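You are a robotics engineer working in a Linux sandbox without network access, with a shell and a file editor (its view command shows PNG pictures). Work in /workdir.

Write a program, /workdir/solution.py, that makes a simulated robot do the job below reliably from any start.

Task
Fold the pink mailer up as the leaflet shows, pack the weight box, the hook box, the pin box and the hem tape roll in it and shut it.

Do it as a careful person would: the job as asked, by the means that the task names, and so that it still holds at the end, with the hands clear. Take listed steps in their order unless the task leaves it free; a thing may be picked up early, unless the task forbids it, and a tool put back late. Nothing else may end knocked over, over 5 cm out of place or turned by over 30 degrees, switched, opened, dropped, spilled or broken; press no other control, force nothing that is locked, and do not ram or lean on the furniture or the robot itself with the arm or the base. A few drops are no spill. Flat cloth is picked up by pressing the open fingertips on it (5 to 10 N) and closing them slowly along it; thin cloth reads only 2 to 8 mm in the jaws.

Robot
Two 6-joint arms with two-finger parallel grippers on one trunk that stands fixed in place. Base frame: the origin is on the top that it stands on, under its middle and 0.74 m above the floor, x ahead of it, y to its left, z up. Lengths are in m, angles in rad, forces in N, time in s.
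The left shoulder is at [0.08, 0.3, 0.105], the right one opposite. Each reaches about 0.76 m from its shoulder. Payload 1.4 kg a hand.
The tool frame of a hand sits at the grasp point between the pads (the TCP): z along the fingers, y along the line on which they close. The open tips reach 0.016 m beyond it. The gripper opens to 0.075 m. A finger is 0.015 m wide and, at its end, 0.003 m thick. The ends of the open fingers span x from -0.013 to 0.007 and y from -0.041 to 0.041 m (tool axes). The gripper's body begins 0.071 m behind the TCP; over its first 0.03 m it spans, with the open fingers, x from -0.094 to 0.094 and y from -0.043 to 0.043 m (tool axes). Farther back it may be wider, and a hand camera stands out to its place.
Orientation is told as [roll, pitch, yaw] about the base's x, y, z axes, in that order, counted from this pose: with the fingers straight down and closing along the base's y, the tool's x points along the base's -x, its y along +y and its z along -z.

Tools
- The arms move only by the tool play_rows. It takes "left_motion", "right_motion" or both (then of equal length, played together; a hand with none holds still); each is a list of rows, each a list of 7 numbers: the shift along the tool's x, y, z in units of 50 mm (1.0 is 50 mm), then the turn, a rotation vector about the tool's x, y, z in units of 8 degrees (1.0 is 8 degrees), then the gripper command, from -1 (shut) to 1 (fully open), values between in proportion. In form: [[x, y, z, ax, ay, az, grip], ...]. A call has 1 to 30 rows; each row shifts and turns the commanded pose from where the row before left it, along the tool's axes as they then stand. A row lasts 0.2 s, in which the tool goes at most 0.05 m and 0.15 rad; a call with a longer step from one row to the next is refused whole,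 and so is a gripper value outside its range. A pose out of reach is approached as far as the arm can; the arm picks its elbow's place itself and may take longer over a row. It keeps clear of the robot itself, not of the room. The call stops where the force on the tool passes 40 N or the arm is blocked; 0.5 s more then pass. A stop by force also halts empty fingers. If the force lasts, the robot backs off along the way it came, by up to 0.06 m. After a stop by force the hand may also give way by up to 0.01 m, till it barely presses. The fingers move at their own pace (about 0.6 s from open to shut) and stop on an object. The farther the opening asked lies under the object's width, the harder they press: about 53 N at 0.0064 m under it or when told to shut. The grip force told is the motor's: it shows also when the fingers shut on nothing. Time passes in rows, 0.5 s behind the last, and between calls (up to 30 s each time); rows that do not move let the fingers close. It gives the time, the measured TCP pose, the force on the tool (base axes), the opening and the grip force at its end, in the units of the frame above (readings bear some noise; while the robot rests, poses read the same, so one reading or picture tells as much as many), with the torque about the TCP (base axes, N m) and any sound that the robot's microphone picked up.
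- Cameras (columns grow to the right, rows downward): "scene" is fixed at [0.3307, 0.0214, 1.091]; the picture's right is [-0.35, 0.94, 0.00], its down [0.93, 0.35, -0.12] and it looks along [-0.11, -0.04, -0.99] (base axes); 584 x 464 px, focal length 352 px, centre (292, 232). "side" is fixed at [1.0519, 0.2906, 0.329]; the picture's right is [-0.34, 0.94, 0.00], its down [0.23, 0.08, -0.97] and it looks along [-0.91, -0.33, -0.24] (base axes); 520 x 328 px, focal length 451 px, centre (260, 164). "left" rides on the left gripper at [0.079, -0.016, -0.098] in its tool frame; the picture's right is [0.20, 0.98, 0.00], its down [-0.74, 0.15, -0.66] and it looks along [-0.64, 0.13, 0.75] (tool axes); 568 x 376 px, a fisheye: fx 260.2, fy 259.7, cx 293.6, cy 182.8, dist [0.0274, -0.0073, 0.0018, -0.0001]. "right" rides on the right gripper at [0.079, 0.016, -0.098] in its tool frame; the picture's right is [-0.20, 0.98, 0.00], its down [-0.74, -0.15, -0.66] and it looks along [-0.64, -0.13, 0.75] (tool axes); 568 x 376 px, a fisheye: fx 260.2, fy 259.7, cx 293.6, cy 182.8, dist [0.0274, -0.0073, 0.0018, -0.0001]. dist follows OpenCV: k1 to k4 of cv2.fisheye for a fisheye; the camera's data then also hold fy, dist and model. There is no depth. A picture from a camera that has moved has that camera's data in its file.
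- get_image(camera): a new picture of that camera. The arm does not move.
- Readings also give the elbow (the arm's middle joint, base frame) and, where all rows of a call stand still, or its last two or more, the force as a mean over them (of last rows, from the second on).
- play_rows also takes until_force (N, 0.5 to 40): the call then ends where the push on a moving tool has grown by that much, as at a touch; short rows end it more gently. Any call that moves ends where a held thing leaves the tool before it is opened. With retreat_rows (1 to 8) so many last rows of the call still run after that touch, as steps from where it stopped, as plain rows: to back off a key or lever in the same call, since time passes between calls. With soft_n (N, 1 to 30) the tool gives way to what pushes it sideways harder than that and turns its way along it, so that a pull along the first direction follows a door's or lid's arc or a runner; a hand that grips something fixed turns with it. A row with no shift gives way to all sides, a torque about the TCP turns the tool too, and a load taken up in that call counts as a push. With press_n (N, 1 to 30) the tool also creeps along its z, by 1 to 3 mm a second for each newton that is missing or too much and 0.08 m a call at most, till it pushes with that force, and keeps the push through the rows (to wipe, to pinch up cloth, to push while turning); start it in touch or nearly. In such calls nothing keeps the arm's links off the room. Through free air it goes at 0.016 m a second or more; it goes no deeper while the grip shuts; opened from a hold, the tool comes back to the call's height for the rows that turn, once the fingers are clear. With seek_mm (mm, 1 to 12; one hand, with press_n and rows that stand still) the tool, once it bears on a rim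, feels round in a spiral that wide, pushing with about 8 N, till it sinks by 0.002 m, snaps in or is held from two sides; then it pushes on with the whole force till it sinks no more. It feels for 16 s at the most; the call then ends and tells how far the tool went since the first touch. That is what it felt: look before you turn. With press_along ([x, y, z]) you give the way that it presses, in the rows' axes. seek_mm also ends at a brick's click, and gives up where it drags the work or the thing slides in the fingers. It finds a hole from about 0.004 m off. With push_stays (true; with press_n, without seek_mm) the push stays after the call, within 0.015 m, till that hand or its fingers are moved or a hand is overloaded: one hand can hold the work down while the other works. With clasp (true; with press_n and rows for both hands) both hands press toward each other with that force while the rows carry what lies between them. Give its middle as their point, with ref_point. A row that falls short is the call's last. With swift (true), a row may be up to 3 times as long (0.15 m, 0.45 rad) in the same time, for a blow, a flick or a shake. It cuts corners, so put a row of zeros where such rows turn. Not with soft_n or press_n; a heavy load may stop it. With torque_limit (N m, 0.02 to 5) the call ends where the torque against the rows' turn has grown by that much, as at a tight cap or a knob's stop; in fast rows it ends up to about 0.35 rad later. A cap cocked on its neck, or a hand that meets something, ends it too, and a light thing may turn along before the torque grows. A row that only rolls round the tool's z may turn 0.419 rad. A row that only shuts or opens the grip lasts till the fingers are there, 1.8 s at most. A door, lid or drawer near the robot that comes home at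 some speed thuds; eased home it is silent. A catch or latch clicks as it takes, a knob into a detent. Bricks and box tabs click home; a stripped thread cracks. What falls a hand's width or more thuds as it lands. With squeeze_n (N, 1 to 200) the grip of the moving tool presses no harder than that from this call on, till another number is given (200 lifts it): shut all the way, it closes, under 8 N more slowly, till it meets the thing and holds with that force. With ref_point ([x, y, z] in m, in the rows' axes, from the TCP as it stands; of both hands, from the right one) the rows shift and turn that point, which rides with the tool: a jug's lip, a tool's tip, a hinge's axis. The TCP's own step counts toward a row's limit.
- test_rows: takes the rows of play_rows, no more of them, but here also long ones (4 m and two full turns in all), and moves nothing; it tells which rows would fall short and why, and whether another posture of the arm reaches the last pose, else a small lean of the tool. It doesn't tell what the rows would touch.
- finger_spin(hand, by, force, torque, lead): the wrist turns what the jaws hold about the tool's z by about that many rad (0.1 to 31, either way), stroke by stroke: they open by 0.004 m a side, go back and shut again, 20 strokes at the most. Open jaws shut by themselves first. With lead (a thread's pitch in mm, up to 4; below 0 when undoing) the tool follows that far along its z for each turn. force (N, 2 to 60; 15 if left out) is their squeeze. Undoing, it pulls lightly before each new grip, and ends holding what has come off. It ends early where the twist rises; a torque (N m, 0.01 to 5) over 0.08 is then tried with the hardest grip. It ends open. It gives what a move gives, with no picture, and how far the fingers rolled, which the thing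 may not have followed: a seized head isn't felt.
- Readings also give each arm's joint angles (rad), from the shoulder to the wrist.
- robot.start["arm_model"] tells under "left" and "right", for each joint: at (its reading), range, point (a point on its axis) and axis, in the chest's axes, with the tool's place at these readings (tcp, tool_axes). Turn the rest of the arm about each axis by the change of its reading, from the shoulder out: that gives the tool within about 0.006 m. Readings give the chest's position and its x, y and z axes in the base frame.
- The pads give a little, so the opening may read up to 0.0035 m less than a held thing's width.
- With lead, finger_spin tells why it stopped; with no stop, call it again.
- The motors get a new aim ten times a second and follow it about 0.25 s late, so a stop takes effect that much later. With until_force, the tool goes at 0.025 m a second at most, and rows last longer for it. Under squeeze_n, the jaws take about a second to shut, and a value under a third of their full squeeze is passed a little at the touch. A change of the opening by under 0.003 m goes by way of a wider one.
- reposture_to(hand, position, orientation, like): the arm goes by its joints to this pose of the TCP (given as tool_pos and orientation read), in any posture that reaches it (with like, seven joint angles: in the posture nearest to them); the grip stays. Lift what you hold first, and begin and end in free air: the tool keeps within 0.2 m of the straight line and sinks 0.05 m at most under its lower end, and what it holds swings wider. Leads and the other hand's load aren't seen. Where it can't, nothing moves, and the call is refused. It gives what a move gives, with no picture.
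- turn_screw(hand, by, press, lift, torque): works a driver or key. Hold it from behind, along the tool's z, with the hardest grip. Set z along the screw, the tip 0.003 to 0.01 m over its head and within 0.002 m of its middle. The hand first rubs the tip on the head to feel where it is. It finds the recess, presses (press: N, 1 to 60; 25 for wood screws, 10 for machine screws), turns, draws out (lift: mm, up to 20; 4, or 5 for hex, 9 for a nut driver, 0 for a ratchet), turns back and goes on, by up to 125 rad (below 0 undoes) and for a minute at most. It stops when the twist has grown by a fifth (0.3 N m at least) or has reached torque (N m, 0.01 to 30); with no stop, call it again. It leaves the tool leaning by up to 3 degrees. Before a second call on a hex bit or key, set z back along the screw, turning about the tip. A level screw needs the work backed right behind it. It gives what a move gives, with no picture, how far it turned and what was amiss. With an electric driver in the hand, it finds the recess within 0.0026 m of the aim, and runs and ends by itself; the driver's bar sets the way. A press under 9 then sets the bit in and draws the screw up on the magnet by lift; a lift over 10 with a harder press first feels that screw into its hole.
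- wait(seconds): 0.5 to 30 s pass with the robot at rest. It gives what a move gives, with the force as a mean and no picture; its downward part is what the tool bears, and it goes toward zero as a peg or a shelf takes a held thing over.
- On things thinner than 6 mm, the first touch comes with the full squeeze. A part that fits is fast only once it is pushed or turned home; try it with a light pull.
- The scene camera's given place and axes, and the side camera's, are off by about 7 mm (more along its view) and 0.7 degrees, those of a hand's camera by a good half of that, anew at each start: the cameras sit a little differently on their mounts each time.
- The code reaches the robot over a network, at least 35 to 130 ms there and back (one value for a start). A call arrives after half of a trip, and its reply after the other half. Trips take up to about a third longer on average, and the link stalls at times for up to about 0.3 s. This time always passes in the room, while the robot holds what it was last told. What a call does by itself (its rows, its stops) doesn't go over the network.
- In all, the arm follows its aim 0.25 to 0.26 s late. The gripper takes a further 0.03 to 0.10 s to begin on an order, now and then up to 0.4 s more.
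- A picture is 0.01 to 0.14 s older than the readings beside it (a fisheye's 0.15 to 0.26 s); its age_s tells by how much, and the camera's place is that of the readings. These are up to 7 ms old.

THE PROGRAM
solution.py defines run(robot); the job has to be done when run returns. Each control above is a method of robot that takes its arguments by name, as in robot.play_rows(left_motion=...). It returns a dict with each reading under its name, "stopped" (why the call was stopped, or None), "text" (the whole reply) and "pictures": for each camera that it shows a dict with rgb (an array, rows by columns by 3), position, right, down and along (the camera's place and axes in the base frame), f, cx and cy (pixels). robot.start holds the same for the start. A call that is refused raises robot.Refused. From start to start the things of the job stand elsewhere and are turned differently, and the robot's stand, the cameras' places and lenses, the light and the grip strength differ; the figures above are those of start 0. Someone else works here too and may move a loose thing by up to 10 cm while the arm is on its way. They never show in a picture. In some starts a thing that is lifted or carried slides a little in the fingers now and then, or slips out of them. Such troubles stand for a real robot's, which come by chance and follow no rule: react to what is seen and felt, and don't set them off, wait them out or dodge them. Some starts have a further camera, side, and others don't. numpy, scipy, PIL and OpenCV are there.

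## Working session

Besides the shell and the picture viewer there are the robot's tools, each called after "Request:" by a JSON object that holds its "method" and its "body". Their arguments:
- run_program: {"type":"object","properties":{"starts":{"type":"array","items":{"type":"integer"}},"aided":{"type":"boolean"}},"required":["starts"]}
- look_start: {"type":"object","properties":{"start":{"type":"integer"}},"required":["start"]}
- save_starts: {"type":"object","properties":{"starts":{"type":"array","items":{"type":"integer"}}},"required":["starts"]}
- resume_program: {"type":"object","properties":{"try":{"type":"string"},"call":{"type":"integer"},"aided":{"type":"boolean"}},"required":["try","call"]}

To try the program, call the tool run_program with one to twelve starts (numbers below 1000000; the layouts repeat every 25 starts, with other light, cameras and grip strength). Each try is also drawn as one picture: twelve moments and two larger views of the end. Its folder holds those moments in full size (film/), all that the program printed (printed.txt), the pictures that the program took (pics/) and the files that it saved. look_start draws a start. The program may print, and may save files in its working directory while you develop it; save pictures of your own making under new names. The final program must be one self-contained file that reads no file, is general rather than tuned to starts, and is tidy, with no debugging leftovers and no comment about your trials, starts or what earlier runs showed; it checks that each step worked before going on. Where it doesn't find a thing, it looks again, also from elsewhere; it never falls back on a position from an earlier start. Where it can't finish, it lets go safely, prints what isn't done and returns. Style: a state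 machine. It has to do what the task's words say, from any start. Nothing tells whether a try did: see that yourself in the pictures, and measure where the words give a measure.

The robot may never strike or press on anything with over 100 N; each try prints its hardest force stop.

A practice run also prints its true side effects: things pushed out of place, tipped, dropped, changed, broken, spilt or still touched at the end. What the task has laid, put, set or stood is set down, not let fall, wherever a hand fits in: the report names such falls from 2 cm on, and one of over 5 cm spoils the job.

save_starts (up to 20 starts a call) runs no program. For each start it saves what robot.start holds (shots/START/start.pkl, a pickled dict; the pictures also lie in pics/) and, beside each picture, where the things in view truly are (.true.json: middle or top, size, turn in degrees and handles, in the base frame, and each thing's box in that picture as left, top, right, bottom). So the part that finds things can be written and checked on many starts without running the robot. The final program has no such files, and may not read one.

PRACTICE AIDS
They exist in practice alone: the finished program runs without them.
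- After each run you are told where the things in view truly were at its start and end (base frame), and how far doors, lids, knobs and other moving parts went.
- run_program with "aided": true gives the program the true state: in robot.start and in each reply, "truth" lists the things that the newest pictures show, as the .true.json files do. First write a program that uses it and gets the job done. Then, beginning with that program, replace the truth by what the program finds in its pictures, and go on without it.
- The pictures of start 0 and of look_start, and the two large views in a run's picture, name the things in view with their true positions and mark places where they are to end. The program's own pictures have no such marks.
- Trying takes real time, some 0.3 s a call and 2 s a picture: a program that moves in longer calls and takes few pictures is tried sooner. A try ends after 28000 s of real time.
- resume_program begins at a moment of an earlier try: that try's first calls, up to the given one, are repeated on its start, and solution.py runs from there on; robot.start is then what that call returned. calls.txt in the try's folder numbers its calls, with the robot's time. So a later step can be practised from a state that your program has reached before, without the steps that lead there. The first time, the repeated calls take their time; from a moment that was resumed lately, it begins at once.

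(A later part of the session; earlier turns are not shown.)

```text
truly, at the start (base frame, m): pink mailer middle [0.14, 0.09, 0.002], turned 90.0 degrees; weight box middle [0.162, 0.475, 0.014], turned 96.0 degrees; pink mailer inside top [0.136, 0.09, 0.003], turned 90.0 degrees; hook box middle [0.159, 0.577, 0.015], turned 89.0 degrees; pin box middle [0.084, 0.473, 0.014], turned 94.0 degrees; hem tape roll middle [0.08, 0.575, 0.015], turned 92.0 degrees; pink mailer right front ear middle [0.235, 0.214, 0.002], turned to -0.0 degrees (shut 90.0, open 0.0); pink mailer right inner wall middle [0.14, 0.292, 0.002], turned to 0.0 degrees (shut 90.0, open 0.0); pink mailer right wall top middle [0.14, 0.257, 0.002], turned to 0.0 degrees (shut 90.0, open 0.0); pink mailer front wall middle [0.236, 0.09, 0.002], turned to 0.0 degrees (shut 90.0, open 0.0); pink mailer right outer wall middle [0.14, 0.221, 0.002], turned to 0.0 degrees (shut 90.0, open 0.0); pink mailer left front ear middle [0.235, -0.034, 0.002], turned to -0.0 degrees (shut 90.0, open 0.0); pink mailer left inner wall middle [0.14, -0.112, 0.002], turned to 0.0 degrees (shut 90.0, open 0.0); pink mailer left wall top middle [0.14, -0.077, 0.002], turned to 0.0 degrees (shut 90.0, open 0.0); notions order tray middle [0.121, 0.525, 0.005], turned 92.0 degrees; pink mailer right back ear middle [0.045, 0.214, 0.002], turned to 0.0 degrees (shut 90.0, open 0.0)
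truly, at the end (base frame, m): pink mailer middle [0.167, 0.097, 0.002], turned -76.0 degrees; weight box middle [0.191, 0.144, 0.012], turned -76.0 degrees; pink mailer inside top [0.171, 0.098, 0.003], turned -76.0 degrees; hook box middle [0.211, 0.061, 0.013], turned -77.0 degrees; pin box middle [0.143, 0.124, 0.012], turned -78.0 degrees; hem tape roll middle [0.156, 0.055, 0.013], turned 25.0 degrees; pink mailer left back ear middle [0.178, 0.198, 0.032], turned to 89.6 degrees (shut 90.0, open 0.0); pink mailer left wall top middle [0.144, 0.19, 0.067], turned to 77.0 degrees (shut 90.0, open 0.0); pink mailer back wall middle [0.228, 0.113, 0.034], turned to 91.2 degrees (shut 90.0, open 0.0); pink mailer left lid wing middle [0.146, 0.182, 0.04], turned to 89.1 degrees (shut 90.0, open 0.0); pink mailer left outer wall middle [0.143, 0.193, 0.034], turned to 89.7 degrees (shut 90.0, open 0.0); pink mailer left inner wall middle [0.145, 0.186, 0.036], turned to 102.2 degrees (shut 90.0, open 0.0); pink mailer lid middle [0.167, 0.097, 0.064], turned to 90.9 degrees (shut 90.0, open 0.0); pink mailer left front ear middle [0.108, 0.181, 0.035], turned to 89.6 degrees (shut 90.0, open 0.0); pink mailer right back ear middle [0.224, 0.014, 0.032], turned to 89.6 degrees (shut 90.0, open 0.0); pink mailer right wall top middle [0.19, 0.005, 0.067], turned to 80.6 degrees (shut 90.0, open 0.0)
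truly, parts that move: pink mailer right front ear turns from 90 (shut) to 0 (open) degrees: -0 at the start, -71.3 to 157.1 on the way, 89.5 at the end; pink mailer right inner wall turns from 90 (shut) to 0 (open) degrees: 0 at the start, 0 to 111.1 on the way, 98.6 at the end; pink mailer right wall top turns from 90 (shut) to 0 (open) degrees: 0 at the start, 0 to 99.4 on the way, 80.6 at the end; pink mailer front wall turns from 90 (shut) to 0 (open) degrees: 0 at the start, -2.5 to 159.1 on the way, 86.1 at the end; pink mailer right outer wall turns from 90 (shut) to 0 (open) degrees: 0 at the start, -0.2 to 90.4 on the way, 89.6 at the end; pink mailer left front ear turns from 90 (shut) to 0 (open) degrees: -0 at the start, -71.3 to 162.8 on the way, 89.6 at the end; pink mailer left inner wall turns from 90 (shut) to 0 (open) degrees: 0 at the start, 0 to 111.4 on the way, 102.2 at the end; pink mailer left wall top turns from 90 (shut) to 0 (open) degrees: 0 at the start, 0 to 99.4 on the way, 77 at the end

start 91: the program ran to its end; ended at 714 s after 443 calls; force stops 0; side effects: none; picture: runs/071_start91/film.png
truly, at the start (base frame, m): pink mailer middle [0.14, 0.09, 0.002], turned 90.0 degrees; weight box middle [0.229, 0.624, 0.014], turned -172.0 degrees; pink mailer inside top [0.136, 0.09, 0.003], turned 90.0 degrees; hook box middle [0.128, 0.617, 0.015], turned -179.0 degrees; pin box middle [0.234, 0.546, 0.014], turned -174.0 degrees; hem tape roll middle [0.133, 0.538, 0.015], turned -176.0 degrees; pink mailer right front ear middle [0.235, 0.214, 0.002], turned to -0.0 degrees (shut 90.0, open 0.0); pink mailer right inner wall middle [0.14, 0.292, 0.002], turned to 0.0 degrees (shut 90.0, open 0.0);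 pink mailer right wall top middle [0.14, 0.257, 0.002], turned to 0.0 degrees (shut 90.0, open 0.0); pink mailer front wall middle [0.236, 0.09, 0.002], turned to 0.0 degrees (shut 90.0, open 0.0); pink mailer right outer wall middle [0.14, 0.221, 0.002], turned to 0.0 degrees (shut 90.0, open 0.0); pink mailer left front ear middle [0.235, -0.034, 0.002], turned to -0.0 degrees (shut 90.0, open 0.0); pink mailer left inner wall middle [0.14, -0.112, 0.002], turned to 0.0 degrees (shut 90.0, open 0.0); pink mailer left wall top middle [0.14, -0.077, 0.002], turned to 0.0 degrees (shut 90.0, open 0.0); notions order tray middle [0.181, 0.581, 0.005], turned -176.0 degrees; pink mailer right back ear middle [0.045, 0.214, 0.002], turned to 0.0 degrees (shut 90.0, open 0.0)
truly, at the end (base frame, m): pink mailer middle [0.232, -0.021, 0.002], turned -75.0 degrees; weight box middle [0.254, 0.028, 0.012], turned 113.0 degrees; pink mailer inside top [0.236, -0.02, 0.003], turned -75.0 degrees; hook box middle [0.276, -0.053, 0.013], turned 100.0 degrees; pin box middle [0.202, 0.001, 0.012], turned 105.0 degrees; hem tape roll middle [0.221, -0.064, 0.013], turned 117.0 degrees; pink mailer left lid wing middle [0.289, 0.11, 0.125], turned to 0.3 degrees (shut 90.0, open 0.0); pink mailer right lid wing middle [0.346, -0.105, 0.126], turned to 0.9 degrees (shut 90.0, open 0.0); pink mailer right wall top middle [0.257, -0.113, 0.067], turned to 79.7 degrees (shut 90.0, open 0.0); pink mailer right outer wall middle [0.258, -0.116, 0.034], turned to 89.6 degrees (shut 90.0, open 0.0); pink mailer right back ear middle [0.291, -0.103, 0.033], turned to 89.6 degrees (shut 90.0, open 0.0); pink mailer right inner wall middle [0.256, -0.109, 0.036], turned to 99.6 degrees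 (shut 90.0, open 0.0); pink mailer right front ear middle [0.221, -0.122, 0.035], turned to 89.5 degrees (shut 90.0, open 0.0); pink mailer tuck flap middle [0.346, 0.01, 0.21], turned to 9.3 degrees (shut 90.0, open 0.0); pink mailer left back ear middle [0.242, 0.08, 0.033], turned to 89.6 degrees (shut 90.0, open 0.0); pink mailer left wall top middle [0.207, 0.071, 0.067], turned to 79.4 degrees (shut 90.0, open 0.0)
truly, parts that move: pink mailer right front ear turns from 90 (shut) to 0 (open) degrees: -0 at the start, -77.2 to 158.5 on the way, 89.5 at the end; pink mailer right inner wall turns from 90 (shut) to 0 (open) degrees: 0 at the start, 0 to 110.8 on the way, 99.6 at the end; pink mailer right wall top turns from 90 (shut) to 0 (open) degrees: 0 at the start, 0 to 99.5 on the way, 79.7 at the end; pink mailer front wall turns from 90 (shut) to 0 (open) degrees: 0 at the start, -0.1 to 160.7 on the way, 86.1 at the end; pink mailer right outer wall turns from 90 (shut) to 0 (open) degrees: 0 at the start, 0 to 90.4 on the way, 89.6 at the end; pink mailer left front ear turns from 90 (shut) to 0 (open) degrees: -0 at the start, -77.2 to 161.6 on the way, 89.6 at the end; pink mailer left inner wall turns from 90 (shut) to 0 (open) degrees: 0 at the start, 0 to 111.5 on the way, 99.8 at the end; pink mailer left wall top turns from 90 (shut) to 0 (open) degrees: 0 at the start, 0 to 99.1 on the way, 79.4 at the end

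start 76: the program ran to its end; ended at 785 s after 526 calls; force stops 0; side effects: none; picture: runs/071_start76/film.png
truly, at the start (base frame, m): pink mailer middle [0.127, -0.071, 0.002], turned 45.0 degrees; weight box middle [0.376, 0.249, 0.014], turned 64.0 degrees; pink mailer inside top [0.124, -0.068, 0.003], turned 45.0 degrees; hook box middle [0.427, 0.337, 0.015], turned 57.0 degrees; pin box middle [0.309, 0.288, 0.014], turned 62.0 degrees; hem tape roll middle [0.359, 0.377, 0.015], turned 60.0 degrees; notions order tray middle [0.368, 0.313, 0.005], turned 60.0 degrees; bobbin cover middle [0.516, 0.438, 0.018], turned 45.0 degrees; thread guide post middle [0.467, 0.481, 0.027], turned 45.0 degrees; bobbin case middle [0.58, 0.368, 0.007], turned 45.0 degrees; pin rack middle [0.52, 0.477, 0.009], turned 45.0 degrees; spool felt middle [0.563, 0.485, 0.015], turned 45.0 degrees; spool pin middle [0.516, 0.53, 0.051], turned 45.0 degrees; pink mailer right inner wall middle [0.27, 0.072, 0.002], turned to 0.0 degrees (shut 90.0, open 0.0); pink mailer front wall middle [0.195, -0.139, 0.002], turned to 0.0 degrees (shut 90.0, open 0.0); hem guide middle [0.664, 0.346, 0.008], turned 45.0 degrees
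truly, at the end (base frame, m): pink mailer middle [0.218, 0.004, 0.002], turned -90.0 degrees; weight box middle [0.252, 0.04, 0.012], turned -92.0 degrees; pink mailer inside top [0.222, 0.005, 0.003], turned -90.0 degrees; hook box middle [0.249, -0.048, 0.013], turned -94.0 degrees; pin box middle [0.198, 0.032, 0.012], turned 91.0 degrees; hem tape roll middle [0.196, -0.036, 0.013], turned -21.0 degrees; notions order tray middle [0.368, 0.313, 0.005], turned 60.0 degrees; pink mailer left wall top middle [0.217, 0.1, 0.067], turned to 80.7 degrees (shut 90.0, open 0.0); pink mailer right wall top middle [0.218, -0.091, 0.067], turned to 79.9 degrees (shut 90.0, open 0.0); pink mailer left back ear middle [0.252, 0.1, 0.032], turned to 89.6 degrees (shut 90.0, open 0.0); pink mailer right back ear middle [0.252, -0.091, 0.032], turned to 89.6 degrees (shut 90.0, open 0.0); pink mailer left outer wall middle [0.217, 0.103, 0.034], turned to 89.6 degrees (shut 90.0, open 0.0); pink mailer right outer wall middle [0.218, -0.094, 0.034], turned to 89.7 degrees (shut 90.0, open 0.0); pink mailer left inner wall middle [0.217, 0.096, 0.036], turned to 98.6 degrees (shut 90.0, open 0.0); pink mailer left lid wing middle [0.217, 0.092, 0.04], turned to 89.1 degrees (shut 90.0, open 0.0); pink mailer right inner wall middle [0.218, -0.087, 0.036], turned to 99.4 degrees (shut 90.0, open 0.0)
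truly, parts that move: pink mailer right inner wall turns from 90 (shut) to 0 (open) degrees: 0 at the start, 0 to 111.5 on the way, 99.4 at the end; pink mailer front wall turns from 90 (shut) to 0 (open) degrees: 0 at the start, -0.3 to 158.6 on the way, 86.2 at the end; pink mailer right outer wall turns from 90 (shut) to 0 (open) degrees: 0 at the start, -0.2 to 90.4 on the way, 89.7 at the end; pink mailer right front ear turns from 90 (shut) to 0 (open) degrees: -0 at the start, -70.2 to 172 on the way, 89.6 at the end; pink mailer right wall top turns from 90 (shut) to 0 (open) degrees: 0 at the start, 0 to 98.6 on the way, 79.9 at the end; pink mailer back wall turns from 90 (shut) to 0 (open) degrees: -0 at the start, -0.3 to 137.6 on the way, 91.2 at the end; pink mailer right back ear turns from 90 (shut) to 0 (open) degrees: 0 at the start, -5.7 to 153.2 on the way, 89.6 at the end; pink mailer left outer wall turns from 90 (shut) to 0 (open) degrees: 0 at the start, 0 to 90.4 on the way, 89.6 at the end

start 81: the program ran to its end; ended at 854 s after 533 calls; force stops 0; side effects: none; picture: runs/071_start81/film.png
truly, at the start (base frame, m): pink mailer middle [0.163, -0.035, 0.002], turned 45.0 degrees; weight box middle [0.377, 0.382, 0.014], turned -78.0 degrees; pink mailer inside top [0.16, -0.033, 0.003], turned 45.0 degrees; hook box middle [0.391, 0.281, 0.015], turned -85.0 degrees; pin box middle [0.454, 0.393, 0.014], turned -80.0 degrees; hem tape roll middle [0.469, 0.292, 0.015], turned -82.0 degrees; notions order tray middle [0.422, 0.337, 0.005], turned -82.0 degrees; pink mailer right inner wall middle [0.306, 0.108, 0.002], turned to 0.0 degrees (shut 90.0, open 0.0); bobbin cover middle [0.552, 0.474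, 0.018], turned 45.0 degrees; thread guide post middle [0.502, 0.516, 0.027], turned 45.0 degrees; bobbin case middle [0.615, 0.403, 0.007], turned 45.0 degrees; pink mailer right wall top middle [0.281, 0.083, 0.002], turned to 0.0 degrees (shut 90.0, open 0.0); pink mailer front wall middle [0.231, -0.103, 0.002], turned to 0.0 degrees (shut 90.0, open 0.0); pin rack middle [0.555, 0.513, 0.009], turned 45.0 degrees; pink mailer left front ear middle [0.143, -0.19, 0.002], turned to -0.0 degrees (shut 90.0, open 0.0); pink mailer right outer wall middle [0.255, 0.057, 0.002], turned to 0.0 degrees (shut 90.0, open 0.0)
truly, at the end (base frame, m): pink mailer middle [0.246, -0.001, 0.002], turned -92.0 degrees; weight box middle [0.284, 0.035, 0.012], turned -93.0 degrees; pink mailer inside top [0.25, -0.001, 0.003], turned -92.0 degrees; hook box middle [0.28, -0.05, 0.013], turned -98.0 degrees; pin box middle [0.236, 0.031, 0.012], turned -92.0 degrees; hem tape roll middle [0.217, -0.038, 0.013], turned -166.0 degrees; notions order tray middle [0.422, 0.337, 0.005], turned -82.0 degrees; pink mailer right wall top middle [0.243, -0.096, 0.067], turned to 81.3 degrees (shut 90.0, open 0.0); pink mailer left wall top middle [0.249, 0.094, 0.067], turned to 80.4 degrees (shut 90.0, open 0.0); pink mailer right back ear middle [0.278, -0.097, 0.032], turned to 89.6 degrees (shut 90.0, open 0.0); pink mailer left back ear middle [0.284, 0.093, 0.032], turned to 89.6 degrees (shut 90.0, open 0.0); pink mailer right outer wall middle [0.243, -0.099, 0.034], turned to 89.6 degrees (shut 90.0, open 0.0); pink mailer left outer wall middle [0.249, 0.098, 0.034], turned to 89.6 degrees (shut 90.0, open 0.0); pink mailer right inner wall middle [0.244, -0.092, 0.036],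 turned to 98.0 degrees (shut 90.0, open 0.0); pink mailer right lid wing middle [0.244, -0.088, 0.04], turned to 89.1 degrees (shut 90.0, open 0.0); pink mailer left inner wall middle [0.249, 0.091, 0.036], turned to 98.9 degrees (shut 90.0, open 0.0)
truly, parts that move: pink mailer right inner wall turns from 90 (shut) to 0 (open) degrees: 0 at the start, 0 to 110.8 on the way, 98 at the end; pink mailer right wall top turns from 90 (shut) to 0 (open) degrees: 0 at the start, 0 to 98.7 on the way, 81.3 at the end; pink mailer front wall turns from 90 (shut) to 0 (open) degrees: 0 at the start, 0 to 158.4 on the way, 86.4 at the end; pink mailer left front ear turns from 90 (shut) to 0 (open) degrees: -0 at the start, -69.1 to 160.8 on the way, 89.5 at the end; pink mailer right outer wall turns from 90 (shut) to 0 (open) degrees: 0 at the start, 0 to 90.4 on the way, 89.6 at the end; pink mailer back wall turns from 90 (shut) to 0 (open) degrees: -0 at the start, -0 to 138.4 on the way, 91.2 at the end; pink mailer left outer wall turns from 90 (shut) to 0 (open) degrees: 0 at the start, 0 to 90.4 on the way, 89.6 at the end; pink mailer right front ear turns from 90 (shut) to 0 (open) degrees: -0 at the start, -69.1 to 167 on the way, 89.6 at the end

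start 92: the program ran to its end; ended at 829 s after 567 calls; force stops 0; side effects: none; picture: runs/071_start92/film.png
truly, at the start (base frame, m): pink mailer middle [0.092, -0.106, 0.002], turned 45.0 degrees; weight box middle [0.353, 0.305, 0.014], turned -128.0 degrees; pink mailer inside top [0.089, -0.103, 0.003], turned 45.0 degrees; hook box middle [0.284, 0.23, 0.015], turned -135.0 degrees; pin box middle [0.411, 0.253, 0.014], turned -130.0 degrees; hem tape roll middle [0.343, 0.177, 0.015], turned -132.0 degrees; notions order tray middle [0.347, 0.241, 0.005], turned -132.0 degrees; bobbin cover middle [0.481, 0.403, 0.018], turned 45.0 degrees; thread guide post middle [0.431, 0.445, 0.027], turned 45.0 degrees; bobbin case middle [0.544, 0.332, 0.007], turned 45.0 degrees; pin rack middle [0.484, 0.442, 0.009], turned 45.0 degrees; spool pin middle [0.481, 0.495, 0.051], turned 45.0 degrees; wound bobbin middle [0.594, 0.382, 0.006], turned 45.0 degrees; hem guide middle [0.629, 0.31, 0.008], turned 45.0 degrees; pink mailer right front ear middle [0.247, -0.086, 0.002], turned to -0.0 degrees (shut 90.0, open 0.0); pink mailer front wall middle [0.16, -0.174, 0.002], turned to 0.0 degrees (shut 90.0, open 0.0)
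truly, at the end (base frame, m): pink mailer middle [0.199, 0.001, 0.002], turned -91.0 degrees; weight box middle [0.237, 0.04, 0.012], turned 89.0 degrees; pink mailer inside top [0.203, 0.001, 0.003], turned -91.0 degrees; hook box middle [0.235, -0.042, 0.013], turned 87.0 degrees; pin box middle [0.189, 0.032, 0.012], turned -93.0 degrees; hem tape roll middle [0.181, -0.037, 0.013], turned -16.0 degrees; notions order tray middle [0.347, 0.241, 0.005], turned -132.0 degrees; thread guide post middle [0.431, 0.445, 0.027], turned 45.0 degrees; bobbin cover middle [0.481, 0.403, 0.018], turned 45.0 degrees; pink mailer left wall top middle [0.201, 0.096, 0.067], turned to 80.6 degrees (shut 90.0, open 0.0); pink mailer left back ear middle [0.238, 0.095, 0.034], turned to 89.6 degrees (shut 90.0, open 0.0); pink mailer right wall top middle [0.197, -0.094, 0.067], turned to 80.1 degrees (shut 90.0, open 0.0); pink mailer right back ear middle [0.234, -0.095, 0.034], turned to 89.6 degrees (shut 90.0, open 0.0); bobbin case middle [0.544, 0.332, 0.007], turned 45.0 degrees; pin rack middle [0.484, 0.442, 0.009], turned 45.0 degrees; pink mailer left outer wall middle [0.201, 0.099, 0.034], turned to 89.6 degrees (shut 90.0, open 0.0)
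truly, parts that move: pink mailer right front ear turns from 90 (shut) to 0 (open) degrees: -0 at the start, -68.5 to 169 on the way, 89.5 at the end; pink mailer front wall turns from 90 (shut) to 0 (open) degrees: 0 at the start, 0 to 158.1 on the way, 86.3 at the end; pink mailer right outer wall turns from 90 (shut) to 0 (open) degrees: 0 at the start, 0 to 90.4 on the way, 89.6 at the end; pink mailer right wall top turns from 90 (shut) to 0 (open) degrees: 0 at the start, 0 to 98.6 on the way, 80.1 at the end; pink mailer right inner wall turns from 90 (shut) to 0 (open) degrees: 0 at the start, 0 to 110.9 on the way, 99.2 at the end; pink mailer right back ear turns from 90 (shut) to 0 (open) degrees: 0 at the start, 0 to 158.8 on the way, 89.6 at the end; pink mailer back wall turns from 90 (shut) to 0 (open) degrees: -0 at the start, -0.1 to 123.4 on the way, 87.5 at the end; pink mailer right lid wing turns from 90 (shut) to 0 (open) degrees: 0 at the start, 0 to 149.7 on the way, 89.1 at the end

start 77: the program ran to its end; ended at 803 s after 503 calls; force stops 0; side effects: none; picture: runs/071_start77/film.png
truly, at the start (base frame, m): pink mailer middle [0.233, 0.035, 0.002], turned 45.0 degrees; weight box middle [0.445, 0.403, 0.014], turned 135.0 degrees; pink mailer inside top [0.231, 0.038, 0.003], turned 45.0 degrees; hook box middle [0.378, 0.48, 0.015], turned 128.0 degrees; pin box middle [0.386, 0.352, 0.014], turned 133.0 degrees; hem tape roll middle [0.318, 0.428, 0.015], turned 131.0 degrees; pink mailer left front ear middle [0.213, -0.119, 0.002], turned to -0.0 degrees (shut 90.0, open 0.0); pink mailer front wall middle [0.301, -0.033, 0.002], turned to 0.0 degrees (shut 90.0, open 0.0); notions order tray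 middle [0.382, 0.416, 0.005], turned 131.0 degrees; leaflet middle [-0.072, 0.437, 0.133], turned 46.0 degrees; pink mailer left outer wall middle [0.141, -0.057, 0.002], turned to 0.0 degrees (shut 90.0, open 0.0); pink mailer right front ear middle [0.388, 0.055, 0.002], turned to -0.0 degrees (shut 90.0, open 0.0); pink mailer left wall top middle [0.115, -0.083, 0.002], turned to 0.0 degrees (shut 90.0, open 0.0); pink mailer left inner wall middle [0.09, -0.108, 0.002], turned to 0.0 degrees (shut 90.0, open 0.0); pink mailer right lid wing middle [0.176, 0.25, 0.002], turned to 0.0 degrees (shut 90.0, open 0.0); thread guide post middle [0.573, 0.587, 0.027], turned 45.0 degrees
truly, at the end (base frame, m): pink mailer middle [0.241, -0.002, 0.002], turned -85.0 degrees; weight box middle [0.271, 0.041, 0.012], turned 98.0 degrees; pink mailer inside top [0.245, -0.002, 0.003], turned -85.0 degrees; hook box middle [0.277, -0.051, 0.013], turned -90.0 degrees; pin box middle [0.219, 0.028, 0.012], turned 95.0 degrees; hem tape roll middle [0.225, -0.042, 0.013], turned 54.0 degrees; notions order tray middle [0.382, 0.416, 0.005], turned 131.0 degrees; pink mailer right wall top middle [0.249, -0.097, 0.067], turned to 80.2 degrees (shut 90.0, open 0.0); pink mailer left wall top middle [0.234, 0.093, 0.067], turned to 80.6 degrees (shut 90.0, open 0.0); pink mailer right back ear middle [0.284, -0.094, 0.033], turned to 89.6 degrees (shut 90.0, open 0.0); pink mailer right outer wall middle [0.249, -0.101, 0.034], turned to 89.6 degrees (shut 90.0, open 0.0); pink mailer left back ear middle [0.269, 0.095, 0.033], turned to 89.6 degrees (shut 90.0, open 0.0); pink mailer right lid wing middle [0.251, -0.089, 0.04], turned to 89.1 degrees (shut 90.0, open 0.0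); pink mailer right inner wall middle [0.248, -0.094, 0.036], turned to 99.1 degrees (shut 90.0, open 0.0); pink mailer left outer wall middle [0.233, 0.096, 0.034], turned to 89.6 degrees (shut 90.0, open 0.0); pink mailer left lid wing middle [0.237, 0.085, 0.04], turned to 89.1 degrees (shut 90.0, open 0.0)
truly, parts that move: pink mailer left front ear turns from 90 (shut) to 0 (open) degrees: -0 at the start, -48 to 158.6 on the way, 89.5 at the end; pink mailer front wall turns from 90 (shut) to 0 (open) degrees: 0 at the start, 0 to 152.2 on the way, 85.9 at the end; pink mailer left outer wall turns from 90 (shut) to 0 (open) degrees: 0 at the start, 0 to 90.5 on the way, 89.6 at the end; pink mailer right front ear turns from 90 (shut) to 0 (open) degrees: -0 at the start, -48 to 166.2 on the way, 89.5 at the end; pink mailer left wall top turns from 90 (shut) to 0 (open) degrees: 0 at the start, 0 to 98.6 on the way, 80.6 at the end; pink mailer left inner wall turns from 90 (shut) to 0 (open) degrees: 0 at the start, 0 to 111 on the way, 98.7 at the end; pink mailer right lid wing turns from 90 (shut) to 0 (open) degrees: 0 at the start, -0.8 to 147.3 on the way, 89.1 at the end; pink mailer right outer wall turns from 90 (shut) to 0 (open) degrees: 0 at the start, 0 to 90.4 on the way, 89.6 at the end
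```

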